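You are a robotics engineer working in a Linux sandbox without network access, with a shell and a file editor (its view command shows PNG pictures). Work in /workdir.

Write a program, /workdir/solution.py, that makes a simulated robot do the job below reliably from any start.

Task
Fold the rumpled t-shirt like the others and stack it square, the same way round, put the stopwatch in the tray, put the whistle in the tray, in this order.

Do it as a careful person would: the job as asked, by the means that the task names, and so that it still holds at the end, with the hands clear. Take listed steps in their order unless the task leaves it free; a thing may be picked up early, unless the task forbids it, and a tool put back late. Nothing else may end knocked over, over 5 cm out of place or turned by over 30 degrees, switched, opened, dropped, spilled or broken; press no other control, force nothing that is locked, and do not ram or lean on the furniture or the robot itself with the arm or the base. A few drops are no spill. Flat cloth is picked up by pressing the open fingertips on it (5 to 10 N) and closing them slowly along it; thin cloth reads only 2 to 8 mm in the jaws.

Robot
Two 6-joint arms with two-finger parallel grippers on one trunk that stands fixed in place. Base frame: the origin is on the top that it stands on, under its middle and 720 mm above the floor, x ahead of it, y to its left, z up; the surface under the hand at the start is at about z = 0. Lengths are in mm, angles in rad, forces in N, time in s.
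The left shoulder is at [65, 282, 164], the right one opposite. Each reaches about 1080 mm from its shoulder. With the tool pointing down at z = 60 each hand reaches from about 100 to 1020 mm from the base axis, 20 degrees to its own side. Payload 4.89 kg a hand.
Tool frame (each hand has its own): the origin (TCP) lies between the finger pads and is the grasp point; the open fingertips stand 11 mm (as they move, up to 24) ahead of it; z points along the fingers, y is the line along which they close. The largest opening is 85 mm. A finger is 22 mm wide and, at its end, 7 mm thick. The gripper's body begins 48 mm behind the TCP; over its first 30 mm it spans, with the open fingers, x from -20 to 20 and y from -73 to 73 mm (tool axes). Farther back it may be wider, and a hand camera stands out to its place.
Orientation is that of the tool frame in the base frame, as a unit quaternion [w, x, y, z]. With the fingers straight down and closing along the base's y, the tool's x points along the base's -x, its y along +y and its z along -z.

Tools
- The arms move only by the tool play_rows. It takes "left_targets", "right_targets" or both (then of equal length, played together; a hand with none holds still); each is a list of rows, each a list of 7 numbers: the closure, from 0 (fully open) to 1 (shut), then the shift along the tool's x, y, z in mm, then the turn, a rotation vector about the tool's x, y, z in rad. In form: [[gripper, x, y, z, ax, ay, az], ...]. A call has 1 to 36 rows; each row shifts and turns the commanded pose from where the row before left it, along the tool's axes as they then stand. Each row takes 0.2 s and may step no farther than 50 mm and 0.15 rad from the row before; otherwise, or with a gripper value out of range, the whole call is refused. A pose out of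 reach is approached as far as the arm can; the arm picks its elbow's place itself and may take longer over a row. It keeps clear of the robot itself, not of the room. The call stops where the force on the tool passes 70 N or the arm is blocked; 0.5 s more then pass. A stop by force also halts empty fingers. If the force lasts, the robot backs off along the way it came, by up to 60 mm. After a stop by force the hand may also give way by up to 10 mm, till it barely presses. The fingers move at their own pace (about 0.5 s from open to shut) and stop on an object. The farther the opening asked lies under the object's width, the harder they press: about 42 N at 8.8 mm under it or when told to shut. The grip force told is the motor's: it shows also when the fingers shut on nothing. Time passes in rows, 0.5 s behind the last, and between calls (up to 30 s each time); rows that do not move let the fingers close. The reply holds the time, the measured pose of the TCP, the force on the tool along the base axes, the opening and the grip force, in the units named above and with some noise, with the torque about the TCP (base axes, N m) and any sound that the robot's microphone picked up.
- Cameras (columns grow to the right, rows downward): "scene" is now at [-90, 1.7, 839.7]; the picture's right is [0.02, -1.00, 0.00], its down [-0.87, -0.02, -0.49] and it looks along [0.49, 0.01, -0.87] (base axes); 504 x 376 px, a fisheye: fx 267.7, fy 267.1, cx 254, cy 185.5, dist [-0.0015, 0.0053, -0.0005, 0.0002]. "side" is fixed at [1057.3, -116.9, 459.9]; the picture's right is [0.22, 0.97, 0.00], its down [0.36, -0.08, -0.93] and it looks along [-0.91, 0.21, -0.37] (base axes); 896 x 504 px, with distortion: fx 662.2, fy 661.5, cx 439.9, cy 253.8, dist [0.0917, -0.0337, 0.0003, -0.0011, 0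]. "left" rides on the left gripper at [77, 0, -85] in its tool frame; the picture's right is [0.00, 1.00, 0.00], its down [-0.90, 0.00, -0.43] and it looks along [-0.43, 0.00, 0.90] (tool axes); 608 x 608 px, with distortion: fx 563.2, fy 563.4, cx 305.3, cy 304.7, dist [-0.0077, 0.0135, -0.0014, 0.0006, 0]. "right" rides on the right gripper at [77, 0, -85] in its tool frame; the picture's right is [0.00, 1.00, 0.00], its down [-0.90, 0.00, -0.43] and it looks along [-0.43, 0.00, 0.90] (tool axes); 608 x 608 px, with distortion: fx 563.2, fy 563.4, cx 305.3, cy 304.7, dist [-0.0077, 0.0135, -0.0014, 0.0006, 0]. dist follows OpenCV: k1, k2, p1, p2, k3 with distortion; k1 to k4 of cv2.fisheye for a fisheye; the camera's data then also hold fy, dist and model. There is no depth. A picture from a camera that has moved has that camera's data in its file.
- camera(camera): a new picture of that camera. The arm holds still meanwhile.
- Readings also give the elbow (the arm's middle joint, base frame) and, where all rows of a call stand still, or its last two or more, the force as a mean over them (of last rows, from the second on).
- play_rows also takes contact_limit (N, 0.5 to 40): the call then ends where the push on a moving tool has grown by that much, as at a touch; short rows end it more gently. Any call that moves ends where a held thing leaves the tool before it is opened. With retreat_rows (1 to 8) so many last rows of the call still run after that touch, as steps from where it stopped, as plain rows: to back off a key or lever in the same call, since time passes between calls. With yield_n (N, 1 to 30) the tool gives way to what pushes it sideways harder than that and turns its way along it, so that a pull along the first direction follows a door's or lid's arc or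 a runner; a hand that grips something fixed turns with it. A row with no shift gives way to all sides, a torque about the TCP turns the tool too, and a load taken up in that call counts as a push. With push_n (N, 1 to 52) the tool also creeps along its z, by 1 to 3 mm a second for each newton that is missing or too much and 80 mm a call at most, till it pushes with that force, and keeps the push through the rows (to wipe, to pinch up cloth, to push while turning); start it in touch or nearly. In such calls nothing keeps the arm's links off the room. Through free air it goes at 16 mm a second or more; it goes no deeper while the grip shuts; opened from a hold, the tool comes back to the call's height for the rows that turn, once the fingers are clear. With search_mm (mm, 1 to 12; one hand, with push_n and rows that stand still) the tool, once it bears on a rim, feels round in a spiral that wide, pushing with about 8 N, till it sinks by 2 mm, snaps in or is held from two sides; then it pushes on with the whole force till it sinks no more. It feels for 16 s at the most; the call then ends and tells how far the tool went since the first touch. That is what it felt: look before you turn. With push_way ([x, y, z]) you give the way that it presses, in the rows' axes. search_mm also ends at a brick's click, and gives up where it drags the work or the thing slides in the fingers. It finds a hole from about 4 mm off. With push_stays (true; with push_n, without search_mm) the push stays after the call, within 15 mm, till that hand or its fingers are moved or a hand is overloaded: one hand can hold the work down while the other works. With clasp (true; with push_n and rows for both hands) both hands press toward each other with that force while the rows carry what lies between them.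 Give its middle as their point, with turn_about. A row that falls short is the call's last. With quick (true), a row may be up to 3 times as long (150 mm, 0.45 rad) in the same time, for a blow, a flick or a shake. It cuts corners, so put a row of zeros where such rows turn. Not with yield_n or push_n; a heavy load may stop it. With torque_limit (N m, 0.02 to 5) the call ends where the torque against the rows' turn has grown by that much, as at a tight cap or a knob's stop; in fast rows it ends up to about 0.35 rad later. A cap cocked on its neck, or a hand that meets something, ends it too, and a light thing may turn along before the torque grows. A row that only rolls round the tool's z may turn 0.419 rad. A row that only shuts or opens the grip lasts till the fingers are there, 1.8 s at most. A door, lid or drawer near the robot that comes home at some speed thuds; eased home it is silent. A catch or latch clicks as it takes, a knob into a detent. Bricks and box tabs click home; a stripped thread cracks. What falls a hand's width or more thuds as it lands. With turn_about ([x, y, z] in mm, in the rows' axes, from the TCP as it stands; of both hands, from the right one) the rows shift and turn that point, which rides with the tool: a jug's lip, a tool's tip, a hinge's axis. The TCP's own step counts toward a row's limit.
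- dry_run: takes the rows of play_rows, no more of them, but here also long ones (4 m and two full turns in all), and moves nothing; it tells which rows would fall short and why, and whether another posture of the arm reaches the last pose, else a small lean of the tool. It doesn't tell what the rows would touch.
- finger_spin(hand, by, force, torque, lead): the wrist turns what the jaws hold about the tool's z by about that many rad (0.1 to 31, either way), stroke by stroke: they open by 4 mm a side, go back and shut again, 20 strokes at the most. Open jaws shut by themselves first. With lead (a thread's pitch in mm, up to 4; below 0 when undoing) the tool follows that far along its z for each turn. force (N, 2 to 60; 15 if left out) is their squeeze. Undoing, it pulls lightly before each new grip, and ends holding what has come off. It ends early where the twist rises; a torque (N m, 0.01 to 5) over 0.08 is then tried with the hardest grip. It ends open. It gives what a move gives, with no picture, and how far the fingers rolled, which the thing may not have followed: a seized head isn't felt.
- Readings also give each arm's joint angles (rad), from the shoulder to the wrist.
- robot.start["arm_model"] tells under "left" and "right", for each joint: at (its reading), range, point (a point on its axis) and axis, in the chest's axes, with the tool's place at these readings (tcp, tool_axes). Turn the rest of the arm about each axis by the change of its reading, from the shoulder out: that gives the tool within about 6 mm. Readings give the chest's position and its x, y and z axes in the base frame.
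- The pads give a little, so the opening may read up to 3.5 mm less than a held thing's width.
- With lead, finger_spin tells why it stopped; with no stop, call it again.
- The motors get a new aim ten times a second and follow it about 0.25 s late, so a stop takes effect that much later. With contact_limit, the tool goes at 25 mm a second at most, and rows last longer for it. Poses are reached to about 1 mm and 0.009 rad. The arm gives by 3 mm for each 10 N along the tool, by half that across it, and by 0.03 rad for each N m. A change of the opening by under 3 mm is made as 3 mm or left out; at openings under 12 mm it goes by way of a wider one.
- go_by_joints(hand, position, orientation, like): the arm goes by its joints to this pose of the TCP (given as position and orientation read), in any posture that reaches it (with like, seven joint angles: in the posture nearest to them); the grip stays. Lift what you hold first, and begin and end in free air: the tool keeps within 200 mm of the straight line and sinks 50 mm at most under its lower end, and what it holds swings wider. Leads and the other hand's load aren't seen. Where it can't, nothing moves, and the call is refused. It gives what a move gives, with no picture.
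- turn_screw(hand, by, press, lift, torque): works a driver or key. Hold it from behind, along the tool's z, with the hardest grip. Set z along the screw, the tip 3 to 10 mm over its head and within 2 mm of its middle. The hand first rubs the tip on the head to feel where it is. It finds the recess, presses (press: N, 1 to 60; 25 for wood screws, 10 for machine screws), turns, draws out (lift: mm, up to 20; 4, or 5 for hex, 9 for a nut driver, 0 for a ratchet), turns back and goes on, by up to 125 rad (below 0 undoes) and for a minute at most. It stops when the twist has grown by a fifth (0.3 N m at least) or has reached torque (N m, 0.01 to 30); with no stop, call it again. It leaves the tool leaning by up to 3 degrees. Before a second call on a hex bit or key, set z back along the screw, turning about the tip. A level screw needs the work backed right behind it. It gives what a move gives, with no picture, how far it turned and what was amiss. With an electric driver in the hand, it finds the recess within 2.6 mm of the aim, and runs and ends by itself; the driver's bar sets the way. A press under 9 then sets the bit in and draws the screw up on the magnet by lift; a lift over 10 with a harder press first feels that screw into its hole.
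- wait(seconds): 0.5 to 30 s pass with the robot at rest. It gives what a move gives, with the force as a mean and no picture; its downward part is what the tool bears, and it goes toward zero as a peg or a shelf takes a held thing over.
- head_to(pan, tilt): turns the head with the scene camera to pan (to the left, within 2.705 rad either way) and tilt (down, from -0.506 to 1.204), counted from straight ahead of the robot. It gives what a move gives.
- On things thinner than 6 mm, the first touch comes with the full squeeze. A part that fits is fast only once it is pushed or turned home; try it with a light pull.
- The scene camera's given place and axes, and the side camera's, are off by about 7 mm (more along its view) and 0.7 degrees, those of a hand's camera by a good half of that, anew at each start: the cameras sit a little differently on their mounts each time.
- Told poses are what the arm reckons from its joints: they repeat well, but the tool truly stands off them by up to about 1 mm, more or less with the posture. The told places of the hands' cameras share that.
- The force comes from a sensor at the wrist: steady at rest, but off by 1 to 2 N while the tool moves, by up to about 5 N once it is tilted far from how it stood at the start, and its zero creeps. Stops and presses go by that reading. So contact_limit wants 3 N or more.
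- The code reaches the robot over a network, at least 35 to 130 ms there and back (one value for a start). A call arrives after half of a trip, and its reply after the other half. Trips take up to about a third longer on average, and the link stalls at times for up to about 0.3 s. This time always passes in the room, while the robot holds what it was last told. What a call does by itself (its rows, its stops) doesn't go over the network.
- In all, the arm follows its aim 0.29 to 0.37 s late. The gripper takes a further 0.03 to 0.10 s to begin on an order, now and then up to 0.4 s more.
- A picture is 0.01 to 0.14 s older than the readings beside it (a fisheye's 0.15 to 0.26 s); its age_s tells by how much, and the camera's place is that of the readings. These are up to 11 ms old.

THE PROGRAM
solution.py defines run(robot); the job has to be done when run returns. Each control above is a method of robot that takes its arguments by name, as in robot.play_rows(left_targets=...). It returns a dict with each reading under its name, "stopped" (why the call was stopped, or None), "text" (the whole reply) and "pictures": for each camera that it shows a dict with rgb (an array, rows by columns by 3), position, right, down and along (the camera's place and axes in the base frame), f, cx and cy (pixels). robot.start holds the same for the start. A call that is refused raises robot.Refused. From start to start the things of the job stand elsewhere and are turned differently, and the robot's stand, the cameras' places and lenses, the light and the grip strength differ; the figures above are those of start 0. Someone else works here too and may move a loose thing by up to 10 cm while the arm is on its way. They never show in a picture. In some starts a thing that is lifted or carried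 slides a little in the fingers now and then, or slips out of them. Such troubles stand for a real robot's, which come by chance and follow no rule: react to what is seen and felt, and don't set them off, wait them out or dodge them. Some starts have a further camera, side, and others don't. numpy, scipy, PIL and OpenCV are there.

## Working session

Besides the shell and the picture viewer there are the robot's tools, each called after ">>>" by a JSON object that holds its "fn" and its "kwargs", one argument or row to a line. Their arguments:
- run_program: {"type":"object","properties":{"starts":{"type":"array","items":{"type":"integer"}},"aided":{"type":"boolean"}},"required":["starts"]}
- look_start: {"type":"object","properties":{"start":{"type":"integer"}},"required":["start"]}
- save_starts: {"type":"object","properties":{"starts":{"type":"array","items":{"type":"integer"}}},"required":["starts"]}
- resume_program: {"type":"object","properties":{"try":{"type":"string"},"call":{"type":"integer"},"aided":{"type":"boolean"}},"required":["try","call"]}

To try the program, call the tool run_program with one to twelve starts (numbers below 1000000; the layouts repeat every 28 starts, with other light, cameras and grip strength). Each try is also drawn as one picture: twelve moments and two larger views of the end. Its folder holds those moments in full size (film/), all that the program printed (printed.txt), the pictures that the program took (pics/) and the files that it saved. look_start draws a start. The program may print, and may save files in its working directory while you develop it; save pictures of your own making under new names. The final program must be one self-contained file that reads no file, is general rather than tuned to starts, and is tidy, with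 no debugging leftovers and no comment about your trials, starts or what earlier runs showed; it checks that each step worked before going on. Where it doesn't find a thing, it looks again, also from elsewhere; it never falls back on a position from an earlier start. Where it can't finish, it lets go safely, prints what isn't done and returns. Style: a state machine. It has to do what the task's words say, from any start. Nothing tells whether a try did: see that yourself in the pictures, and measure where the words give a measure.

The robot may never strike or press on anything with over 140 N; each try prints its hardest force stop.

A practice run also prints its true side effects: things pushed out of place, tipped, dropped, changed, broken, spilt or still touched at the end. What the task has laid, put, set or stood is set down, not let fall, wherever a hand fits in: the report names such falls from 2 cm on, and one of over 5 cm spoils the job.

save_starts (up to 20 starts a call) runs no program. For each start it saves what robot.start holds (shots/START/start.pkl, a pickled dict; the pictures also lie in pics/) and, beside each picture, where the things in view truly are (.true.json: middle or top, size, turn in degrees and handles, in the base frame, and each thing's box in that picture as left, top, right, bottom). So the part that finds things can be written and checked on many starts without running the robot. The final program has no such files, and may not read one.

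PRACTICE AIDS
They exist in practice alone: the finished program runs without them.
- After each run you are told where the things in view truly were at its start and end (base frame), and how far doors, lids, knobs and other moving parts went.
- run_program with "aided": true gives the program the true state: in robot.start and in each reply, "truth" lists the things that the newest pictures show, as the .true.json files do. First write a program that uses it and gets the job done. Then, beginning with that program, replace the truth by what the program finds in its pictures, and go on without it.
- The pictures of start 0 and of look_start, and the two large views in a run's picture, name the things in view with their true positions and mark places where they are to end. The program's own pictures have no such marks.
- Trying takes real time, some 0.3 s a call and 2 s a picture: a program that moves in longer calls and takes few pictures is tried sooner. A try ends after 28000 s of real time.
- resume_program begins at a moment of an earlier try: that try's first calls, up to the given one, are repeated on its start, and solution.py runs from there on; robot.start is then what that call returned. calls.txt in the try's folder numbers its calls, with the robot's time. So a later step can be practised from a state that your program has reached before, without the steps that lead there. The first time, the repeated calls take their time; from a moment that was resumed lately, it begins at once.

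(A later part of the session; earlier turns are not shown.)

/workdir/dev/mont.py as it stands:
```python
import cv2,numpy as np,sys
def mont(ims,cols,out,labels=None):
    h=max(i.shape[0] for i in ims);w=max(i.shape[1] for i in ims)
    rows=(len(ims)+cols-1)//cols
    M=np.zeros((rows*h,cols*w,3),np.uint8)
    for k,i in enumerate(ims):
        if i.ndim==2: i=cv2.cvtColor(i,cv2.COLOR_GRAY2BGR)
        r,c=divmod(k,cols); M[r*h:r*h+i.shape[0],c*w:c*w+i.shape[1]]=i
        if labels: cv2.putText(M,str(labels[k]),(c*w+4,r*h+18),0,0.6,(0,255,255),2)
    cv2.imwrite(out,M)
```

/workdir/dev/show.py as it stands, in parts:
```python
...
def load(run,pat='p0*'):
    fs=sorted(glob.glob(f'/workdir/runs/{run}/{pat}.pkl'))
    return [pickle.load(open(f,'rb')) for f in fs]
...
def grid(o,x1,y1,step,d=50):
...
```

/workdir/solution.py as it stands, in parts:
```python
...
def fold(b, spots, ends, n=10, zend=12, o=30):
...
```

View /workdir/v/b.png

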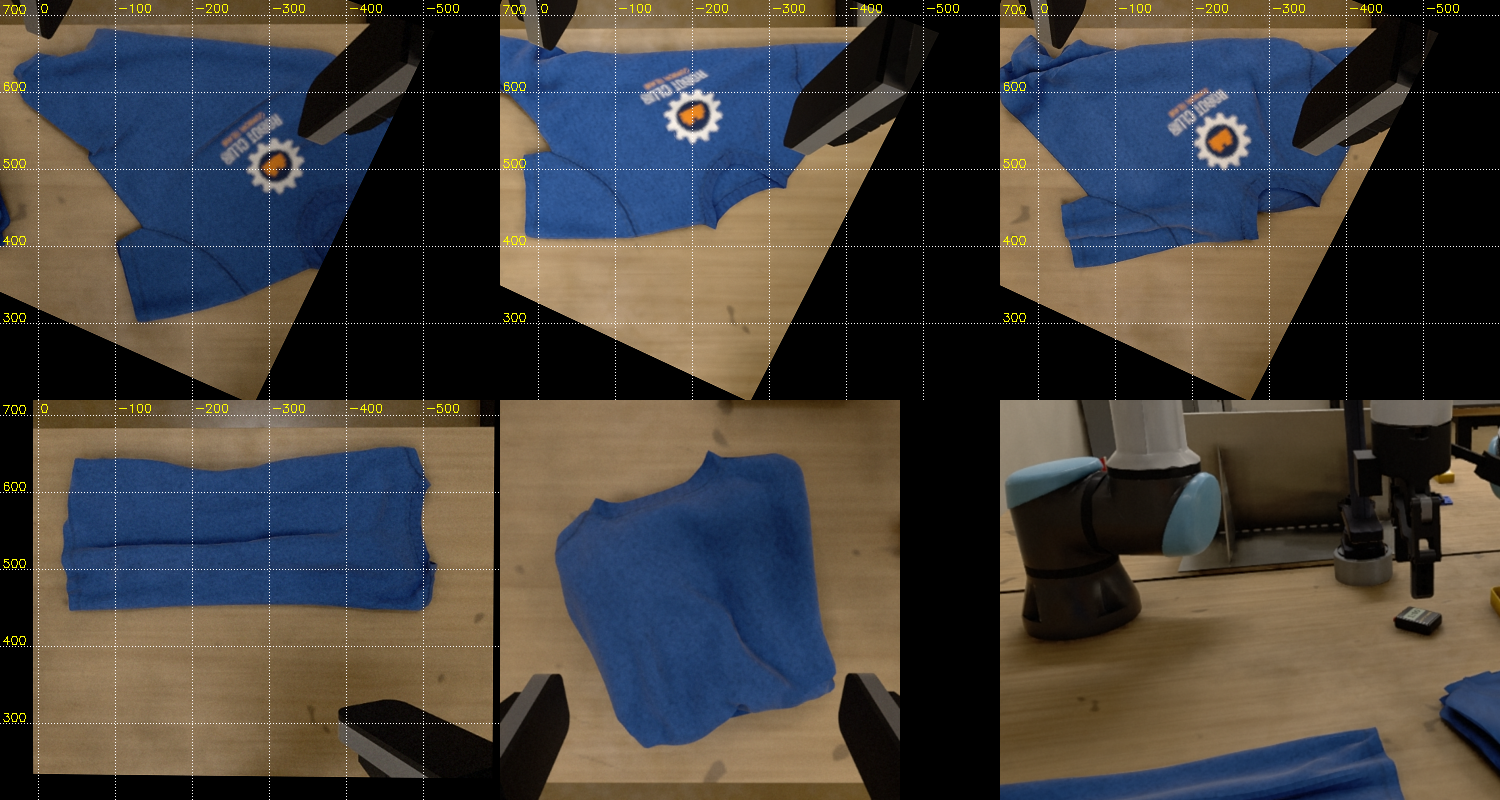

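```bash
mkdir -p /workdir/src && cd /workdir/src && cat > p0_head.py <<'E'
"""Folds the rumpled t-shirt onto its pile, then puts the stopwatch and the whistle in the tray.

Lengths are in mm and headings in degrees, in the base frame. A pose is (position, rotation matrix).
"""
import itertools
import math
import pickle  #DEV
import time  #DEV
from collections import namedtuple

import cv2
import numpy as np
from scipy.spatial import cKDTree
from scipy.spatial.transform import Rotation


class Setback(Exception):
    """A step didn't go as planned."""


def note(*a):  #DEV
    with open("log.txt", "a") as f:  #DEV
        print(*[np.round(x, 2).tolist() if isinstance(x, (np.ndarray, float, np.floating)) else x for x in a], file=f)  #DEV
#DEV
#DEV
def unit(angle):
    return np.array([math.cos(math.radians(angle)), math.sin(math.radians(angle))])


def heading(vector):
    return math.degrees(math.atan2(vector[1], vector[0]))


def wrap(angle, period=360):
    return (angle + period / 2) % period - period / 2


def norm(vectors):
    return np.linalg.norm(vectors, axis=-1)


def dot(a, b):
    return (a * b).sum(-1)


def at_height(points, z):
    points = np.asarray(points, float)[..., :2]
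    return np.concatenate([points, np.full(points.shape[:-1] + (1,), float(z))], -1)


def rectangle(centre, angle, length, width):
    """Corners and edge middles of a rectangle whose length lies along the heading `angle`."""
    steps = np.array([(1, 1), (0, 1), (-1, 1), (-1, 0), (-1, -1), (0, -1), (1, -1), (1, 0)])
    return np.asarray(centre) + steps @ np.array([unit(angle) * length / 2, unit(angle + 90) * width / 2])


def turn_between(a, b):
    return Rotation.from_matrix(a.T @ b).as_rotvec()

E
cat > p1_kin.py <<'E'

# ---------------------------------------------------------------- the arms' geometry

HANDS = ("left", "right")
OTHER = {"left": "right", "right": "left"}
MIRROR = {"left": np.array([1.0, -1.0, 1.0]), "right": np.ones(3)}
UP = np.array([0.0, 0.0, 1.0])
SHOULDER = np.array([60.0, -420.0, 164.0])
UPPER_ARM, FOREARM, SIDE_STEP, WRIST, TOOL = 425.0, 392.0, 134.0, 100.0, 242.0
JOINT_RANGE = np.array([[-2.96, 2.96], [-1.65, 1.95], [0.03, 2.86], [-1.15, 4.76], [0.25, 2.9], [-3.05, 3.05]])
LINKS = np.array([[9, 0], [0, 1], [1, 2], [2, 3], [3, 4], [4, 5], [5, 6], [6, 7], [8, 8]])
LINK_RADII = np.array([70.0, 65, 55, 62, 45, 48, 48, 48, 25])
MAST = np.array([[[0.0, 0, 0], [-90, 0, 840]], [[0, 0, 40], [70, 0, 90]]])
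CAMERA_PLACE = np.array([77.0, 0.0, -85.0])
CAMERA_AXES = np.array([[0, 1, 0], [-0.9026, 0, -0.4305], [-0.4305, 0, 0.9026]])
WIDE = 85.0


def swing_axes(swing):
    zero = np.zeros_like(swing)
    return np.stack([np.cos(swing), np.sin(swing), zero], -1), np.stack([-np.sin(swing), np.cos(swing), zero], -1)


def pose_of_joints(hand, joints):
    swing, lift, elbow, bend, side, roll = joints
    out, across = swing_axes(swing)
    pitch = bend - lift - elbow
    wrist = math.cos(pitch) * out + math.sin(pitch) * UP
    z = math.cos(side) * across + math.sin(side) * (math.sin(pitch) * out - math.cos(pitch) * UP)
    x = -math.cos(roll) * wrist - math.sin(roll) * np.cross(z, wrist)
    place = SHOULDER + SIDE_STEP * across + WRIST * wrist + TOOL * z
    for length, angle in ((UPPER_ARM, lift), (FOREARM, lift + elbow)):
        place = place + length * (math.sin(angle) * out + math.cos(angle) * UP)
    x, z = x * MIRROR[hand], z * MIRROR[hand]
    return place * MIRROR[hand], np.stack([x, np.cross(z, x), z], 1)


def distances(first, second, samples=7):
    """Distances between the segments (..., n, 2, 3) and the segments (..., m, 2, 3), as (..., n, m)."""
    start = second[..., None, :, 0, :]
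    along = second[..., None, :, 1, :] - start
    squared = dot(along, along) + 1e-6
    nearest = np.inf
    for t in np.linspace(0, 1, samples):
        offset = ((1 - t) * first[..., 0, :] + t * first[..., 1, :])[..., None, :] - start
        offset = offset - np.clip(dot(offset, along) / squared, 0, 1)[..., None] * along
        nearest = np.minimum(nearest, dot(offset, offset))
    return np.sqrt(nearest)


class Postures:
    """One arm at many tool poses: its joints, its links, and the mm that it has to spare at each."""

    def __init__(self, hand, places, frames):
        self.places, self.frames = np.reshape(places, (-1, 3)), np.reshape(frames, (-1, 3, 3))
        place, x, z = (v * MIRROR[hand] for v in (self.places, self.frames[..., 0], self.frames[..., 2]))
        flange = place - TOOL * z
        offset = flange - SHOULDER
        radius = norm(offset[:, :2])
        swing = np.arctan2(offset[:, 1], offset[:, 0]) - np.arcsin(SIDE_STEP / np.maximum(radius, SIDE_STEP))
        out, across = swing_axes(swing)
        pitch = np.arctan2(dot(z, out), -z[:, 2])
        wrist = np.cos(pitch)[:, None] * out + np.sin(pitch)[:, None] * UP
        knuckle = flange - WRIST * wrist
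        far, high = dot(knuckle - SHOULDER, out), knuckle[:, 2] - SHOULDER[2]
        cosine = np.clip((far**2 + high**2 - UPPER_ARM**2 - FOREARM**2) / (2 * UPPER_ARM * FOREARM), -1, 1)
        bend = np.arccos(cosine)
        lift = np.arctan2(far, high) - np.arctan2(FOREARM * np.sin(bend), UPPER_ARM + FOREARM * cosine)
        roll = np.arctan2(dot(np.cross(-wrist, x), z), -dot(wrist, x))
        side = np.arccos(np.clip(dot(z, across), -1, 1))
        self.joints = np.stack([swing, lift, bend, pitch + lift + bend, side, roll], -1)
        elbow = SHOULDER + UPPER_ARM * (np.sin(lift)[:, None] * out + np.cos(lift)[:, None] * UP)
        shoulder = np.broadcast_to(SHOULDER, place.shape)
        points = np.stack([shoulder, shoulder + 138 * across, elbow + 138 * across, elbow + 7 * across,
                           knuckle - 127 * across, knuckle, flange, place - 60 * z, place + 77 * x - 95 * z,
                           shoulder * [1, 1, 0]], 1) * MIRROR[hand]
        self.links = points[:, LINKS]
        slack = np.minimum(self.joints - JOINT_RANGE[:, 0], JOINT_RANGE[:, 1] - self.joints).min(1)
        mast = distances(self.links, MAST) - LINK_RADII[:, None]
        own = distances(self.links[:, 5:], self.links[:, :3], 4) - LINK_RADII[5:, None] - LINK_RADII[:3]
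        self.spare = np.min([400 * slack - 20, radius - 160, UPPER_ARM + FOREARM - 8 - np.hypot(far, high),
                             mast.min((1, 2)) - 40, own.min((1, 2)) - 45, points[:, 8, 2] - 35], 0)

    def gaps(self, other, mine=slice(None), theirs=slice(None)):
        """The mm to spare between the two arms, for each pair of their postures."""
        apart = distances(self.links[mine, None, 2:], other.links[None, theirs, 1:])
        return (apart - LINK_RADII[2:, None] - LINK_RADII[1:]).min((2, 3)) - 42

    def gaps_along(self, other):
        """The same for two arms that go through their postures together."""
        return (distances(self.links, other.links) - LINK_RADII[:, None] - LINK_RADII).min((1, 2)) - 42


def finger_frames(ahead, lean, pitch, flipped):
    """Fingers down and closing along `ahead`; their tips pitch toward `ahead` and lean to its left."""
    ahead, lean, pitch = np.broadcast_arrays(ahead, lean, pitch)
    tilt = Rotation.from_euler("ZYX", np.stack([ahead, -pitch, lean], -1), degrees=True)
    return (tilt * Rotation.from_euler("ZY", [90 + 180 * flipped, 180], degrees=True)).as_matrix()


def tool_place(tips, frames, gap):
    """Where the TCP is when the fingertips stand around `tips`, with their lowest edge at its height."""
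    reach = math.sqrt(57.15**2 - (gap / 2 - 6)**2) - 32.8
    raised = 9 * np.abs(frames[..., 2, 0]) + (gap / 2 + 7) * np.abs(frames[..., 2, 1])
    return tips + raised[..., None] * UP - reach * frames[..., 2]


# A station on a way: the fingertips of one or two hands, the heading that they close along,
# the pitch that they should have, and how much that pitch matters.
Station = namedtuple("Station", "tips ahead pitch weight", defaults=(0.0, 1.0))
Way = namedtuple("Way", "grips poses spare cost")
UPRIGHT = 300.0
LEANS, PITCHES = (grid.ravel() for grid in np.meshgrid([-39.0, -26, -13, 0, 13, 26, 39], np.arange(-45.0, 46, 15)))
TILT_CHANGE = ((LEANS[:, None] - LEANS)**2 + (PITCHES[:, None] - PITCHES)**2 / 2) / 900


def crowding(spare):
    return np.maximum(0, 20 - spare) / 8 + np.maximum(0, 2 - spare)


def plan_way(stations, grips=None, rolls=None):
    """Picks hands, sides for their cameras and tilts so that the arms have room at all stations.

    `grips` fixes (hand, flipped) for each fingertip point; `rolls` are the wrists' present angles.
    """
    count = len(stations[0].tips)
    choices = [grips] if grips else [tuple(zip(hands, flips)) for hands in itertools.permutations(HANDS, count)
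                                     for flips in itertools.product((0, 1), repeat=count)]
    tracks = {}
    for index, (hand, flipped) in {entry for choice in choices for entry in enumerate(choice)}:
        track = []
        for station in stations:
            frames = finger_frames(np.broadcast_to(station.ahead, count)[index], LEANS, PITCHES, flipped)
            postures = Postures(hand, tool_place(np.array(station.tips[index]), frames, 0), frames)
            cost = (LEANS / 30)**2 + station.weight * ((PITCHES - station.pitch) / 30)**2 + crowding(postures.spare)
            if rolls and not track:
                cost = cost + 0.3 * np.abs(postures.joints[:, 5] - rolls[hand])
            kept = np.argsort(cost)[:24]
            track.append((postures, kept, cost[kept]))
        tracks[index, (hand, flipped)] = track
    return min((best_tilts(choice, [tracks[entry] for entry in enumerate(choice)]) for choice in choices),
               key=lambda way: way.cost)


def best_tilts(grips, tracks):
    """The cheapest run of tilts along the stations, by dynamic programming."""
    def change(track, k):
        (before, kept_before, _), (after, kept, _) = track[k - 1], track[k]
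        jump = np.abs(before.joints[kept_before, None, 5] - after.joints[kept, 5]) > 2.6
        return TILT_CHANGE[np.ix_(kept_before, kept)] + 500 * jump

    paired = len(tracks) == 2
    totals, gaps = [], []
    for k, station in enumerate(zip(*tracks)):
        (first, kept, cost), (second, other_kept, other_cost) = station[0], station[-1]
        gaps.append(first.gaps(second, kept, other_kept) if paired else np.full((len(kept), 1), 200.0))
        total = cost[:, None] + crowding(gaps[-1]) + (other_cost if paired else 0)
        if totals:
            reached = (totals[-1][:, None] + change(tracks[0], k)[..., None]).min(0)
            total = total + ((reached[..., None] + change(tracks[1], k)).min(1) if paired else reached)
        totals.append(total)
    poses, spare, onward = [], 200.0, 0
    for k in reversed(range(len(totals))):
        picks = np.unravel_index(np.argmin(totals[k] + onward), totals[k].shape)
        poses.insert(0, {})
        for (hand, _), track, pick in zip(grips, tracks, picks):
            postures, kept, _ = track[k]
            poses[0][hand] = postures.places[kept[pick]], postures.frames[kept[pick]]
            spare = min(spare, postures.spare[kept[pick]], gaps[k][picks])
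        if k:
            onward = change(tracks[0], k)[:, picks[0], None] + (change(tracks[1], k)[:, picks[1]] if paired else 0)
    cost = totals[-1].min()
    return Way(grips, poses, spare if cost < 400 else -200.0, cost)


def in_hand_picture(x, y):
    """Whether these directions (over the distance along the view) are in a hand's picture, beside its open fingers."""
    return (np.abs(x) < 0.52) & (np.abs(y) < 0.52) & ((np.abs(x) < 0.33) | (y < 0.14))


def plan_view(hand, points, present, taken=()):
    """A pose from which the hand's camera sees all the points, near and from above, and its cost."""
    centre = (points.min(0) + points.max(0)) / 2
    nearest = max(230.0, 1.7 * norm(points - centre).max())
    slants = [(0, 0)] + list(itertools.product(range(0, 360, 60), (12, 25, 40)))
    angles = np.array([(way, 180 - slant, roll) for way, slant in slants for roll in range(0, 360, 30)])
    ranges = np.repeat(nearest * np.array([1.0, 1.15, 1.35]), len(angles))
    angles = np.tile(angles, (3, 1))
    cameras = Rotation.from_euler("ZYZ", angles, degrees=True).as_matrix()
    eyes = centre - ranges[:, None] * cameras[..., 2]
    frames = cameras @ CAMERA_AXES
    postures = Postures(hand, eyes - frames @ CAMERA_PLACE, frames)
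    local = (points - eyes[:, None]) @ cameras
    rays = np.stack(np.broadcast_arrays(eyes[:, None], points), 2)
    hidden = (distances(postures.links[:, :5], rays) < LINK_RADII[:5, None] + 10).any(1)
    missed = hidden | ~in_hand_picture(local[..., 0] / local[..., 2], local[..., 1] / local[..., 2])
    travel = np.abs(postures.joints - present.joints).max(1)
    cost = 25 * missed.mean(1) + ((180 - angles[:, 1]) / 16)**2 + 2 * ranges / nearest + 0.8 * travel
    cost += crowding(postures.spare - 10) + np.maximum(0, 125 - postures.places[:, 2])
    for eye in taken:
        cost += 12 * (norm(eyes - eye) < 0.3 * nearest)
    best = np.argmin(cost)
    return (postures.places[best], Rotation.from_matrix(frames[best]).as_matrix()), cost[best]

E
cat > p2_arms.py <<'E'

# ---------------------------------------------------------------- moving the arms

ROW_SHIFT, ROW_TURN, ROWS_A_CALL = 48.0, 0.145, 36
TRAVEL_HEIGHT = 135.0


def blend(start, end, share):
    """The aim (place, frame, gap) that lies this share of the way between two aims."""
    turn = Rotation.from_rotvec(turn_between(start[1], end[1]) * share).as_matrix()
    return start[0] + (end[0] - start[0]) * share, start[1] @ turn, start[2] + (end[2] - start[2]) * share


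def rows_needed(start, end, speed=ROW_SHIFT):
    return max(norm(end[0] - start[0]) / speed, norm(turn_between(start[1], end[1])) / ROW_TURN)


class Arms:
    """Turns poses in the base frame into rows, and keeps the newest readings."""

    def __init__(self, robot):
        self.robot = robot
        self.reading = robot.start
        self.aim = {hand: (*self.pose(hand), min(WIDE, self.opening(hand))) for hand in HANDS}

    def pose(self, hand):
        w, x, y, z = self.reading[hand + "_orientation"]
        return np.array(self.reading[hand + "_position"], float), Rotation.from_quat([x, y, z, w]).as_matrix()

    def posture(self, hand):
        return Postures(hand, *self.pose(hand))

    def opening(self, hand):
        return self.reading[hand + "_opening"]

    def force(self, hand):
        return np.array(self.reading[hand + "_contact_force"], float)

    def rolls(self):
        return {hand: self.posture(hand).joints[0, 5] for hand in HANDS}

    def play(self, steps, **options):
        """Plays one row for each step {hand: aim}. Tells whether a touch that was asked for ended them."""
        for first in range(0, len(steps), ROWS_A_CALL):
            rows = {hand: [] for hand in steps[0]}
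            for step in steps[first:first + ROWS_A_CALL]:
                for hand, (place, frame, gap) in step.items():
                    here, axes, _ = self.aim[hand]
                    row = [np.clip(1 - gap / WIDE, 0, 1), *(place - here) @ axes, *turn_between(axes, frame)]
                    rows[hand].append([float(value) for value in row])
                    self.aim[hand] = place, frame, gap
            try:
                self.reading = self.robot.play_rows(**{hand + "_targets": rows[hand] for hand in rows}, **options)
                trouble = self.reading["stopped"]
            except self.robot.Refused as refusal:
                trouble = f"refused: {refusal}"
            note("  rows", len(steps), "t", self.reading["time"], *[x for h in rows for x in ("|", h[0], np.round(self.pose(h)[0]), self.force(h), self.opening(h))], *[s for s in self.reading["text"].split("\n") if "short by" in s or "sound" in s])  #DEV
            if not trouble and max(norm(self.aim[hand][0] - self.pose(hand)[0]) for hand in rows) > 15:
                trouble = "an arm fell short"
            if trouble:
                note("  TROUBLE", trouble)  #DEV
                self.aim.update({hand: (*self.pose(hand), self.aim[hand][2]) for hand in rows})
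                if "contact_limit" in options and "left the tool" not in trouble:
                    return True
                raise Setback(trouble)
        return False

    def trace(self, legs, speed=ROW_SHIFT, rounded=False):
        """Steps along the legs {hand: (place, frame[, gap])}; if `rounded`, at an even pace through their ends."""
        corners = [{hand: self.aim[hand] for hand in HANDS if any(hand in leg for leg in legs)}]
        times = [0.0]
        for leg in legs:
            last = corners[-1]
            corners.append({hand: (*leg.get(hand, aim), aim[2])[:3] for hand, aim in last.items()})
            rows = max(1e-3, *(rows_needed(last[hand], corners[-1][hand], speed) for hand in last))
            times.append(times[-1] + (rows if rounded else math.ceil(rows)))
        steps = []
        for moment in np.linspace(0, times[-1], math.ceil(times[-1]) + 1)[1:]:
            k = min(np.searchsorted(times, moment - 1e-9), len(legs))
            share = (moment - times[k - 1]) / (times[k] - times[k - 1])
            steps.append({hand: blend(corners[k - 1][hand], corners[k][hand], share) for hand in corners[0]})
        return steps

    def move(self, *legs, speed=ROW_SHIFT, **options):
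        return self.play(self.trace(legs, speed), **options)

    def carry(self, legs, speed=42.0, sway=5):
        """Moves hanging cloth: the pace changes over `sway` rows, one swing of it, so that it hangs still."""
        steps = self.trace(legs, speed, rounded=True)
        padded = [{hand: self.aim[hand] for hand in steps[0]}] * (sway - 1) + steps + steps[-1:] * (sway - 1)
        eased = [{} for _ in range(len(steps) + sway - 1)]
        for (k, step), hand in itertools.product(enumerate(eased), steps[0]):
            places, frames, gaps = zip(*(near[hand] for near in padded[k:k + sway]))
            step[hand] = np.mean(places, 0), Rotation.from_matrix(np.array(frames)).mean().as_matrix(), gaps[-1]
        self.play(eased)

    def shifted(self, hands, shift=(0, 0, 0), gap=None):
        """A leg that shifts these hands from their aims, and sets their gap if one is given."""
        return {hand: (self.aim[hand][0] + shift, self.aim[hand][1], self.aim[hand][2] if gap is None else gap)
                for hand in hands}

    def route(self, stages):
        """Legs through the stages {hand: aim} by the joints, over the things on the table, and the mm to spare."""
        now, legs = dict(self.aim), []
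        for stage in stages:
            arcs = {hand: arc(hand, now[hand], goal) for hand, goal in stage.items()}
            legs += [{**now, **dict(zip(arcs, aims))} for aims in zip(*arcs.values())]
            now.update(stage)
        left, right = (Postures(hand, [leg[hand][0] for leg in legs], [leg[hand][1] for leg in legs]) for hand in HANDS)
        spare = np.minimum(left.gaps_along(right), np.minimum(left.spare, right.spare) + 10)
        return legs, spare.min() - min(0, spare[0], spare[-1])

    def travel(self, goals):
        """Takes the hands through free air to their goals {hand: aim}: together, or else one after the other."""
        orders = [[goals]] + [[{hand: goals[hand]} for hand in order] for order in itertools.permutations(goals)]
        for hand in HANDS:
            back, on = ({h: goals.get(h, self.aim[h])} for h in (hand, OTHER[hand]))
            orders.append([{hand: self.resting_aims(hand)[-1]}, on, back])
        routes = []
        for stages in orders:
            routes.append(self.route(stages))
            if routes[-1][1] > -3:
                break
        legs, spare = max(routes, key=lambda route: route[1])
        if len(routes) > 1: note("  routes", np.array([r[1] for r in routes]))  #DEV
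        if spare < -25:
            raise Setback("no free way for the arms")
        self.play(self.trace(legs, rounded=True))

    def resting_aims(self, hand):
        """Aims for an idle hand, ever farther out to its side."""
        roll = np.clip(self.rolls()[hand], -2.2, 2.2)
        return [(*pose_of_joints(hand, (swing, -0.05, 1.85, 1.8, math.pi / 2, roll)), self.aim[hand][2])
                for swing in (0.55, 0.3, 0.05, -0.2, -0.45, -0.7)]

    def out_of_the_way(self, hand, poses, points=None):
        """An aim for this hand that is clear of the other at its poses, and of that one's view of the points."""
        aims = [self.aim[hand]] + self.resting_aims(hand)
        idle = Postures(hand, [aim[0] for aim in aims], [aim[1] for aim in aims])
        spare = idle.gaps(Postures(OTHER[hand], [pose[0] for pose in poses], [pose[1] for pose in poses])).min(1)
        if points is not None:
            rays = np.stack(np.broadcast_arrays(poses[0][0] + poses[0][1] @ CAMERA_PLACE, points), 1)
            spare = np.minimum(spare, (distances(idle.links[:, 3:], rays) - LINK_RADII[3:, None]).min((1, 2)) - 40)
        return aims[np.argmax(np.minimum(spare, 25))]

    def send(self, hand, aim, later=(), points=None):
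        """Takes one hand to an aim, with the other out of its way there and at its later poses."""
        self.travel({hand: aim, OTHER[hand]: self.out_of_the_way(OTHER[hand], [aim, *later], points)})


def arc(hand, start, end, count=16):
    """Aims from one aim to another with the joints turning evenly, lifted to the travel height on the way."""
    first, last = (Postures(hand, aim[0], aim[1]).joints[0] for aim in (start, end))
    length = norm((end[0] - start[0])[:2])
    aims = []
    for share in np.linspace(0, 1, count + 1)[1:-1]:
        place, frame = pose_of_joints(hand, first + (last - first) * share)
        clear = min(TRAVEL_HEIGHT, start[0][2] + 2 * length * share, end[0][2] + 2 * length * (1 - share))
        place[2] = max(place[2], clear)
        aims.append((place, frame, end[2]))
    return aims + [end]

E
```

```text
(no output)
```

```bash
cd /workdir/src && cat > p3_vision.py <<'E'

# ---------------------------------------------------------------- seeing

WOOD = np.array([160.0, 125.0, 85.0])


class Picture:
    """A picture with its camera model and the parts of the robot that may stand in its view."""

    def __init__(self, camera, data, arms):
        self.rgb = np.asarray(data["rgb"])
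        self.eye = np.array(data["position"], float)
        self.axes = np.array([data["right"], data["down"], data["along"]], float)
        self.focal = np.array([data["f"], data.get("fy", data["f"])], float)
        self.middle = np.array([data["cx"], data["cy"]], float)
        self.fisheye = data.get("model") == "fisheye"
        self.dist = np.append(np.ravel(data.get("dist", [])), np.zeros(5))
        self.gap = arms.opening(camera) if camera in HANDS else None
        parts = [(MAST[0] * 0.6, 45.0)]
        for hand in HANDS:
            posture = arms.posture(hand)
            parts += list(zip(posture.links[0], LINK_RADII + 8))[:6 if hand == camera else 9]
            if hand != camera:
                parts.append(([posture.links[0, 7, 1], posture.places[0]], 70.0))
        self.parts, self.radii = (np.array(values) for values in zip(*parts))

    def project(self, points):
        """The pixels of the points, and whether they are in the picture."""
        local = (points - self.eye) @ self.axes.T
        x, y = (np.clip(local[..., i] / np.maximum(local[..., 2], 1e-3), -4, 4) for i in (0, 1))
        r2, k = x * x + y * y + 1e-12, self.dist
        if self.fisheye:
            t = np.arctan(np.sqrt(r2))
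            scale = t * (1 + k[0] * t**2 + k[1] * t**4 + k[2] * t**6 + k[3] * t**8) / np.sqrt(r2)
            bent, inside = (x * scale, y * scale), t < 1.0
        else:
            scale = 1 + k[0] * r2 + k[1] * r2**2 + k[4] * r2**3
            bent = (x * scale + 2 * k[2] * x * y + k[3] * (r2 + 2 * x * x),
                    y * scale + 2 * k[3] * x * y + k[2] * (r2 + 2 * y * y))
            inside = r2 < 0.8
        if self.gap is not None:
            inside &= in_hand_picture(x, y) if self.gap > WIDE - 5 else y < 0.08
        pixels = np.stack(bent, -1) * self.focal + self.middle
        inside &= ((pixels > 1) & (pixels < np.array(self.rgb.shape[1::-1]) - 2)).all(-1)
        return pixels.astype(np.float32), inside

    def unblocked(self, points):
        rays = np.stack(np.broadcast_arrays(self.eye, points.reshape(-1, 3)), 1)
        return (distances(self.parts, rays, 12) > self.radii[:, None]).all(0).reshape(points.shape[:-1])


def morph(mask, operation, size):
    kernel = cv2.getStructuringElement(cv2.MORPH_ELLIPSE, (int(size) | 1,) * 2)
    return cv2.morphologyEx(mask.astype(np.uint8), operation, kernel) > 0


class TopView:
    """Pictures laid onto a level plane; columns run along the base's x and rows along its y."""

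    def __init__(self, low, high, step, z):
        self.low, self.step = np.array(low, float), step
        self.grid = at_height(np.stack(np.meshgrid(*(np.arange(a, b, step) for a, b in zip(low, high))), -1), z)
        self.rgb = np.zeros(self.grid.shape, np.float32)
        self.seen = np.zeros(self.grid.shape[:2], bool)
        self.eyes = []

    def add(self, picture):
        """Fills what is still unseen from a picture, its colours balanced on the table's wood."""
        pixels, inside = picture.project(self.grid)
        free = picture.unblocked(self.grid[2::4, 2::4]).astype(np.float32)
        inside &= cv2.resize(free, inside.shape[::-1]) > 0.5
        rgb = cv2.remap(cv2.GaussianBlur(picture.rgb, (0, 0), 0.6), pixels, None, cv2.INTER_LINEAR).astype(np.float32)
        r, g, b = cv2.split(rgb)
        wood = inside & (r > g) & (g > 0.6 * r) & (b > 0.5 * g) & (b < 0.9 * g) & (r > 50)
        if wood.sum() > 200:
            gain = WOOD / np.median(rgb[wood], 0)
            rgb *= np.sqrt(gain * gain.mean())
        fresh = inside & ~self.seen
        self.rgb[fresh] = rgb[fresh]
        self.seen |= inside
        self.eyes.append(picture.eye)
        return self

    def world(self, cells):
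        return self.low + np.asarray(cells, float) * self.step

    def cells(self, points):
        return np.round((np.asarray(points)[..., :2] - self.low) / self.step).astype(np.int32)

    def sample(self, mask, points):
        cells = np.clip(self.cells(points), 0, np.array(mask.shape[::-1]) - 1)
        return mask[cells[..., 1], cells[..., 0]]

    def inside(self, polygon):
        return cv2.fillPoly(np.zeros(self.seen.shape, np.uint8), [self.cells(polygon)], 1) > 0

    def blue(self):
        r, g, b = cv2.split(self.rgb)
        core = morph((b > 1.7 * r + 3) & (b > 1.3 * g), cv2.MORPH_OPEN, 3)
        return (b > r + 4) & morph(core, cv2.MORPH_DILATE, 7)

    def yellow(self):
        r, g, b = cv2.split(self.rgb)
        return (b < 0.36 * g) & (g > 0.55 * r) & (g < 1.1 * r) & (r > 45)

    def red(self):
        r, g, b = cv2.split(self.rgb)
        return (r > 2.1 * g) & (r > 2.1 * b) & (r - g > 30)

    def grey(self):
        r, _, b = cv2.split(self.rgb)
        return self.seen & (r - b < 27) & (b < 1.3 * r + 8)

    def blobs(self, mask, least, bridge=8):
        """The patches of a mask that cover at least so many square mm, the largest first."""
        joined = morph(mask, cv2.MORPH_CLOSE, bridge / self.step + 1).astype(np.uint8)
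        contours, _ = cv2.findContours(joined, cv2.RETR_EXTERNAL, cv2.CHAIN_APPROX_NONE)
        large = [contour for contour in contours if cv2.contourArea(contour) * self.step**2 >= least]
        return sorted((Blob(self, contour) for contour in large), key=lambda blob: -blob.area)


class Blob:
    """A patch in a top view, with the smallest rectangle around it."""

    def __init__(self, top, contour):
        self.top = top
        self.outline = top.world(contour[:, 0])
        self.mask = top.inside(self.outline)
        self.points = top.grid[self.mask][:, :2]
        self.area = len(self.points) * top.step**2
        centre, sides, angle = cv2.minAreaRect(self.outline.astype(np.float32))
        self.centre = np.array(centre)
        self.width, self.length = np.sort(sides) + top.step
        self.angle = angle if sides[0] > sides[1] else angle + 90
        self.fill = self.area / (self.width * self.length)

    def cut_off(self):
        """The points of the outline beyond which nothing was seen."""
        unseen = np.pad(~self.top.seen[1:-1, 1:-1], 1, constant_values=True)
        return self.outline[self.top.sample(morph(unseen, cv2.MORPH_DILATE, 5), self.outline)]

    def tip(self, near, outward, within=90):
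        """A place to pinch just inside the corner that sticks out farthest that way, near a point."""
        apart = norm(self.points - near)
        points = self.points[apart < apart.min() + within]
        return points[norm(points - points[np.argmax(points @ outward)]) < 28].mean(0)

    def edge(self, start, outward, reach=200):
        """Where a line from a point inside leaves the patch."""
        line = start + np.arange(reach)[:, None] * outward
        inside = np.flatnonzero(self.top.sample(self.mask, line))
        return line[inside[-1]] if len(inside) else line[0]


def find_tray(top):
    return next((blob for blob in top.blobs(top.yellow(), 7000, 14)
                 if 100 < blob.length < 215 and 70 < blob.width < 165 and blob.fill > 0.6), None)


def find_whistle(top):
    blue = morph(top.blue(), cv2.MORPH_CLOSE, 80 / top.step)
    return next((blob for blob in top.blobs(top.red() & ~blue, 200) if 25 < blob.length < 80 and blob.width < 50), None)


def find_stopwatch(top):
    solid = morph(morph(top.grey(), cv2.MORPH_CLOSE, 10 / top.step), cv2.MORPH_OPEN, 5 / top.step)
    fitting = [blob for blob in top.blobs(solid, 1500) if 50 < blob.length < 95 and 35 < blob.width < 72
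               and blob.fill > 0.65 and np.percentile(top.rgb[blob.mask][:, 0], 30) < 75]
    return min(fitting, default=None,
               key=lambda blob: abs(blob.length - 66) + abs(blob.width - 48) + len(blob.cut_off()) * top.step)


Logo = namedtuple("Logo", "centre angle")


def find_logo(blob):
    """The middle of the gear on a shirt's chest and the heading from it to the text below, or None."""
    top = blob.top
    r, g, b = cv2.split(top.rgb)
    printed = (blob.mask & (r > 0.62 * b) & (r > 75)).astype(np.float32)
    for hub in top.blobs(blob.mask & (r > 1.35 * g) & (r > 2.2 * b) & (r > 100), 120, 0):
        centre = hub.points.mean(0)
        ring = centre + 29 * np.array([unit(angle) for angle in range(0, 360, 10)])
        if hub.length > 50 or top.sample(printed, ring).mean() < 0.55:
            continue
        offsets = top.grid[printed > 0][:, :2] - centre
        centre = centre + offsets[norm(offsets) < 38].mean(0)
        offsets = top.grid[printed > 0][:, :2] - centre
        text = offsets[(norm(offsets) > 42) & (norm(offsets) < 90)]
        if len(text) * top.step**2 > 300 and norm(text.mean(0)) > 25:
            return Logo(centre, heading(text.mean(0)))
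    return None


Pile = namedtuple("Pile", "centre angle length width")


def find_pile(top):
    """The pile of folded shirts; its angle is the heading from the collars to the fold."""
    for blob in top.blobs(top.blue(), 35000):
        logo = find_logo(blob)
        if logo and blob.fill > 0.8 and blob.length < 310:
            angle = logo.angle + wrap(blob.angle - logo.angle, 90)
            return Pile(blob.centre, angle, *(np.ptp(blob.outline @ unit(angle + turn)) for turn in (0, 90)))
    return None

E
cd /workdir && cat > dev/build.py <<'E'
import sys,glob,re
# build.py [final] [extra.py]
final='final' in sys.argv
s=''.join(open(f).read() for f in sorted(glob.glob('/workdir/src/p*.py')))
open('/workdir/dev/sol.py','w').write(s)
if final:
    s=''.join(l for l in s.splitlines(True) if '#DEV' not in l)
for a in sys.argv[1:]:
    if a.endswith('.py'): s+='\n'+open(a).read()
open('/workdir/solution.py','w').write(s.rstrip()+'\n')
compile(s,'s','exec'); print(len(s.splitlines()),'lines')
E
python3 dev/build.py && cat > /tmp/a.py <<'E'
import sys; sys.path.insert(0,'/workdir/dev')
from sol import *
import json,glob
class R: pass
for s in range(28):
    r=R(); r.start=pickle.load(open(f'shots/{s}/start.pkl','rb'))
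    T={}
    for f in glob.glob(f'/workdir/shots/{s}/pics/*.true.json'):
        for t in json.load(open(f))['things']:
            n=t['name']
            if n=='folded team t-shirt' and t['centre'][2]<20: continue
            if 'centre' in t: T[n[:4]]=t
    a=Arms(r); t0=time.time()
    top=TopView((-100,-850),(760,850),3,15).add(Picture('scene',r.start['pictures']['scene'],a))
    out=[]
    for k,f in (('fold',find_pile),('tray',find_tray),('stop',find_stopwatch),('whis',find_whistle)):
        b=f(top)
        if b is None: out.append(k+' NONE')
        else: out.append(f"{k} {np.round(b.centre-T[k]['centre'][:2]) if k in T else '?'} {b.length:.0f}x{b.width:.0f}"+(f" a{wrap(b.angle+90-T[k]['yaw']):.0f}" if k=='fold' and k in T else ''))
    print(s,*out,[int(b.area/1000) for b in top.blobs(top.blue(),3000)],round(time.time()-t0,2),sep=' | ')
for h in HANDS:
    p=a.posture(h); print(p.joints,r.start[h+'_joint angles'],pose_of_joints(h,p.joints[0])[0]-p.places, np.abs(pose_of_joints(h,p.joints[0])[1]-p.frames).max())
    pic=r.start['pictures'][h]; print(np.array([pic['right'],pic['down'],pic['along']])@p.frames[0])
    print([np.round(x[0]) for x in a.resting_aims(h)])
E
python3 /tmp/a.py
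```

```text
631 lines
0 | fold NONE | tray [1. 2.] 165x123 | stop NONE | whis [-6.  4.] 47x25 | [43, 32] | 0.16
1 | fold NONE | tray ? 132x117 | stop [ 620. -484.] 66x39 | whis [-0. -6.] 45x30 | [45, 33] | 0.14
2 | fold ? 234x215 | tray ? 166x126 | stop NONE | whis NONE | [45, 33] | 0.15
3 | fold NONE | tray ? 172x130 | stop NONE | whis NONE | [45, 33] | 0.14
4 | fold NONE | tray [ 0. -2.] 165x120 | stop [ 648. -439.] 72x39 | whis [-7. -6.] 45x27 | [44, 33] | 0.14
5 | fold NONE | tray ? 179x131 | stop NONE | whis [-18.  -2.] 48x24 | [43, 31] | 0.14
6 | fold NONE | tray ? 173x122 | stop [ 561. -577.] 75x39 | whis [-4. -6.] 42x24 | [43, 32] | 0.14
7 | fold NONE | tray NONE | stop [  4. -10.] 55x45 | whis NONE | [47, 34] | 0.14
8 | fold NONE | tray [ 16. -11.] 171x119 | stop NONE | whis NONE | [43, 32] | 0.15
9 | fold NONE | tray [ 1. 18.] 152x133 | stop [-6. 15.] 58x44 | whis [-10.  26.] 45x32 | [47, 33] | 0.15
10 | fold NONE | tray ? 173x124 | stop NONE | whis [11. -6.] 28x18 | [44, 34] | 0.14
11 | fold NONE | tray [  8. -11.] 174x126 | stop NONE | whis [ 9. -8.] 43x31 | [43, 32] | 0.14
12 | fold NONE | tray [24.  4.] 174x111 | stop NONE | whis [11.  2.] 50x23 | [44, 33] | 0.14
13 | fold NONE | tray [3. 9.] 169x127 | stop NONE | whis [ 2. 14.] 42x24 | [44, 34] | 0.15
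14 | fold NONE | tray ? 172x124 | stop [6. 5.] 58x41 | whis [4. 2.] 42x30 | [45, 33] | 0.14
15 | fold NONE | tray [ 4. -7.] 172x126 | stop [400. -63.] 64x36 | whis [ 1. -9.] 43x28 | [43, 33] | 0.14
16 | fold NONE | tray [16. -6.] 178x123 | stop NONE | whis [15. -3.] 39x21 | [38, 33] | 0.15
17 | fold NONE | tray ? 174x121 | stop [-19.   5.] 57x43 | whis [-19.  -0.] 49x22 | [45, 33] | 0.14
18 | fold NONE | tray ? 166x131 | stop NONE | whis NONE | [45, 33] | 0.15
19 | fold NONE | tray ? 165x134 | stop [ 415. -500.] 91x35 | whis NONE | [44, 31] | 0.15
20 | fold NONE | tray ? 166x123 | stop [522. 374.] 70x38 | whis NONE | [42, 32] | 0.15
21 | fold NONE | tray ? 173x122 | stop [616. 308.] 67x39 | whis [-9. -6.] 46x16 | [43, 33] | 0.15
22 | fold NONE | tray ? 179x130 | stop [ 0. -1.] 53x42 | whis [-8. -6.] 30x27 | [45, 32] | 0.14
23 | fold NONE | tray ? 188x85 | stop [496. 309.] 67x41 | whis [-9.  1.] 48x25 | [43, 32] | 0.15
24 | fold NONE | tray [ 0. -1.] 165x123 | stop NONE | whis [-14.  -8.] 43x28 | [42, 31] | 0.15
25 | fold NONE | tray ? 135x126 | stop NONE | whis [5. 8.] 41x22 | [42, 31] | 0.14
26 | fold NONE | tray ? 167x130 | stop NONE | whis [ 1. -7.] 43x31 | [45, 33] | 0.14
27 | fold NONE | tray ? 168x130 | stop NONE | whis [11.  6.] 43x32 | [42, 31] | 0.15
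[[-1.41357837  0.0626741   1.70184586  1.76451995  1.57079633 -1.41357837]] [-1.414, 0.063, 0.0, 1.702, 1.765, 1.571, -1.415] [[5.68434189e-14 0.00000000e+00 5.68434189e-14]] 6.047714266939758e-17
[[-5.000e-04  1.000e+00  1.000e-03]
 [-9.027e-01  0.000e+00 -4.302e-01]
 [-4.302e-01 -1.100e-03  9.027e-01]]
[array([383.,  65., 257.]), array([460., 156., 257.]), array([513., 263., 257.]), array([538., 380., 257.]), array([533., 500., 257.]), array([499., 614., 257.])]
[[0.6637951  0.07020333 1.51884177 1.5890451  1.57079633 0.66579509]] [0.663, 0.07, 0.0, 1.518, 1.59, 1.571, 0.665] [[-5.68434189e-14 -5.68434189e-14  0.00000000e+00]] 2.220446049250313e-16
[[ 9.00000200e-04  1.00000020e+00  5.00000000e-04]
 [-9.02999594e-01  1.10599959e-03 -4.29500000e-01]
 [-4.29500941e-01 -4.09990590e-05  9.03000000e-01]]
[array([383., -65., 257.]), array([ 460., -156.,  257.]), array([ 513., -263.,  257.]), array([ 538., -380.,  257.]), array([ 533., -500.,  257.]), array([ 499., -614.,  257.])]
```

```bash
cd /workdir && cat > /tmp/b.py <<'E'
import sys; sys.path.insert(0,'/workdir/dev')
from sol import *
from mont import mont
class R: pass
ims=[]
for s in (0,1,2,4,18,22):
    r=R(); r.start=pickle.load(open(f'shots/{s}/start.pkl','rb'))
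    a=Arms(r)
    top=TopView((-60,-300),(720,560),1.6,15).add(Picture('scene',r.start['pictures']['scene'],a))
    ims.append(np.clip(top.rgb,0,255).astype(np.uint8).transpose(1,0,2)[::-1,::-1,::-1])
mont(ims,3,'v/a.png')
E
python3 /tmp/b.py
```

```text
(no output)
```

View /workdir/v/a.png

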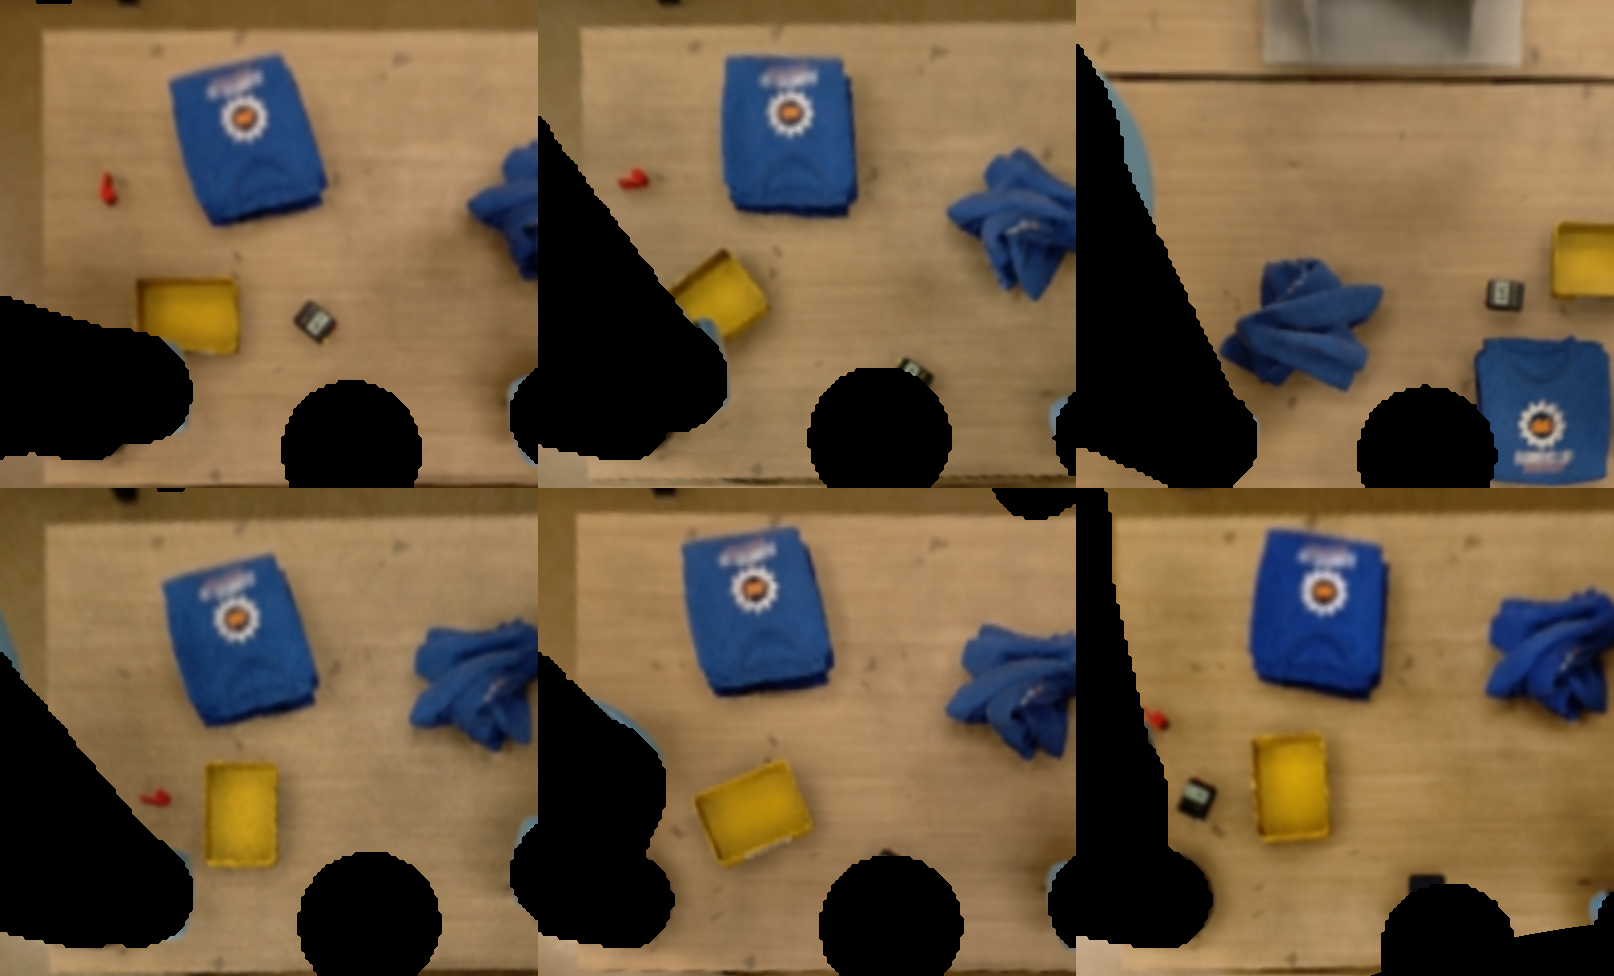

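```bash
cd /workdir && python3 - <<'E'
import re
p='src/p3_vision.py'; s=open(p).read()
s=s.replace("parts = [(MAST[0] * 0.6, 45.0)]","parts = [([0 * UP, 20 * UP], 50.0), ([0 * UP, 330 * UP], 27.0)]")
a=s.index("    def grey(self):"); b=s.index("    def blobs(")
s=s[:a]+'''    def grey(self):
        r, _, b = cv2.split(self.rgb)
        return self.seen & (r - b < 42) & (r < 1.65 * b + 8) & ~morph(self.blue(), cv2.MORPH_DILATE, 12 / self.step)

'''+s[b:]
a=s.index("def find_stopwatch"); b=s.index("Pile = namedtuple")
s=s[:a]+'''def find_stopwatch(top):
    """A small black case with a paler display, on a bright ground."""
    solid = morph(morph(top.grey(), cv2.MORPH_CLOSE, 7 / top.step), cv2.MORPH_OPEN, 14 / top.step)
    red = top.rgb[..., 0]
    fitting = []
    for blob in top.blobs(solid, 1300):
        if 42 < blob.length < 95 and 33 < blob.width < 72 and blob.fill > 0.65:
            case, display = np.percentile(red[blob.mask], (15, 90))
            ground = np.median(top.sample(red, blob.centre + 1.5 * (blob.outline - blob.centre)))
            if case < 0.55 * ground and display > 1.3 * case and ground > 105:
                fitting.append(blob)
    return min(fitting, default=None,
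               key=lambda blob: abs(blob.length - 62) + abs(blob.width - 48) + len(blob.cut_off()) * top.step)


Logo = namedtuple("Logo", "centre angle")


def find_logo(blob):
    """The middle of the gear on a shirt's chest and the heading from it to the text below, or None."""
    top = blob.top
    r, _, b = cv2.split(top.rgb)
    printed = morph(blob.mask, cv2.MORPH_ERODE, 5) & (r > 0.65 * b) & (r > 75)
    white = (printed & (r < 1.35 * b)).astype(np.float32)
    radii = norm(np.stack(np.meshgrid(*[np.arange(-(48 // top.step), 48 // top.step + 1) * top.step] * 2), -1))
    gear, beyond = (radii > 21) & (radii < 32), (radii > 39) & (radii < 48)
    likeness = cv2.filter2D(white, -1, gear / gear.sum() - beyond / beyond.sum())
    if likeness.max() < 0.45:
        return None
    centre = top.grid[likeness > 0.9 * likeness.max()][:, :2].mean(0)
    offsets = top.grid[printed][:, :2] - centre
    text = offsets[(norm(offsets) > 44) & (norm(offsets) < 90)]
    if len(text) * top.step**2 < 250 or norm(text.mean(0)) < 25:
        return None
    return Logo(centre, heading(text.mean(0)))


'''+s[b:]
open(p,'w').write(s)
E
python3 dev/build.py && python3 /tmp/a.py | head -28
```

```text
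638 lines
0 | fold NONE | tray [1. 2.] 165x123 | stop [2. 4.] 54x43 | whis [-6.  4.] 47x25 | [43, 32] | 0.18
1 | fold NONE | tray ? 132x117 | stop NONE | whis [-0. -6.] 45x30 | [45, 33] | 0.17
2 | fold ? 234x215 | tray ? 166x126 | stop [-4.  4.] 60x42 | whis NONE | [47, 33] | 0.16
3 | fold NONE | tray ? 168x132 | stop NONE | whis NONE | [45, 33] | 0.16
4 | fold NONE | tray [ 0. -2.] 165x120 | stop NONE | whis [-7. -6.] 45x27 | [44, 33] | 0.17
5 | fold NONE | tray ? 179x131 | stop NONE | whis [-18.  -2.] 48x24 | [43, 31] | 0.16
6 | fold NONE | tray ? 173x122 | stop NONE | whis [-4. -6.] 42x24 | [43, 32] | 0.16
7 | fold NONE | tray NONE | stop NONE | whis NONE | [47, 34] | 0.16
8 | fold NONE | tray [ 16. -11.] 171x119 | stop NONE | whis NONE | [43, 32] | 0.16
9 | fold NONE | tray [ 0. 17.] 152x133 | stop [-3. 16.] 61x47 | whis [-10.  26.] 45x32 | [47, 33] | 0.17
10 | fold NONE | tray ? 173x125 | stop NONE | whis [11. -6.] 28x18 | [44, 33] | 0.16
11 | fold NONE | tray [  8. -11.] 174x126 | stop [426. 166.] 78x54 | whis [ 9. -8.] 43x31 | [43, 32] | 0.16
12 | fold NONE | tray [24.  4.] 174x111 | stop [17.  6.] 65x54 | whis [11.  2.] 50x23 | [44, 33] | 0.16
13 | fold NONE | tray [3. 9.] 169x127 | stop [-2.  4.] 63x51 | whis [ 2. 14.] 42x24 | [44, 33] | 0.16
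14 | fold NONE | tray ? 172x124 | stop [6. 6.] 60x48 | whis [4. 2.] 42x30 | [45, 33] | 0.16
15 | fold NONE | tray [ 4. -7.] 172x126 | stop NONE | whis [ 1. -9.] 43x28 | [43, 33] | 0.17
16 | fold NONE | tray [16. -6.] 178x123 | stop [18. -4.] 57x43 | whis [15. -3.] 39x21 | [38, 33] | 0.16
17 | fold NONE | tray ? 174x121 | stop [-15.   5.] 54x46 | whis [-19.  -0.] 49x22 | [45, 33] | 0.16
18 | fold NONE | tray ? 166x131 | stop NONE | whis NONE | [45, 33] | 0.17
19 | fold NONE | tray ? 165x131 | stop NONE | whis NONE | [44, 31] | 0.16
20 | fold NONE | tray ? 167x123 | stop NONE | whis NONE | [42, 32] | 0.16
21 | fold NONE | tray ? 173x122 | stop [465.  15.] 81x57 | whis [-9. -6.] 46x16 | [43, 33] | 0.16
22 | fold NONE | tray ? 179x130 | stop NONE | whis [-8. -6.] 30x27 | [45, 32] | 0.16
23 | fold NONE | tray ? 188x85 | stop [-5.  9.] 59x46 | whis [-9.  1.] 48x25 | [43, 32] | 0.17
24 | fold NONE | tray [ 0. -1.] 165x123 | stop [444.  40.] 84x60 | whis [-14.  -8.] 43x28 | [42, 31] | 0.16
25 | fold NONE | tray ? 135x126 | stop [ 9. 11.] 55x42 | whis [5. 8.] 41x22 | [42, 31] | 0.16
26 | fold NONE | tray ? 167x129 | stop [14. -2.] 62x47 | whis [ 1. -7.] 43x31 | [45, 33] | 0.16
27 | fold NONE | tray ? 168x130 | stop NONE | whis [11.  6.] 44x32 | [42, 31] | 0.16
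```

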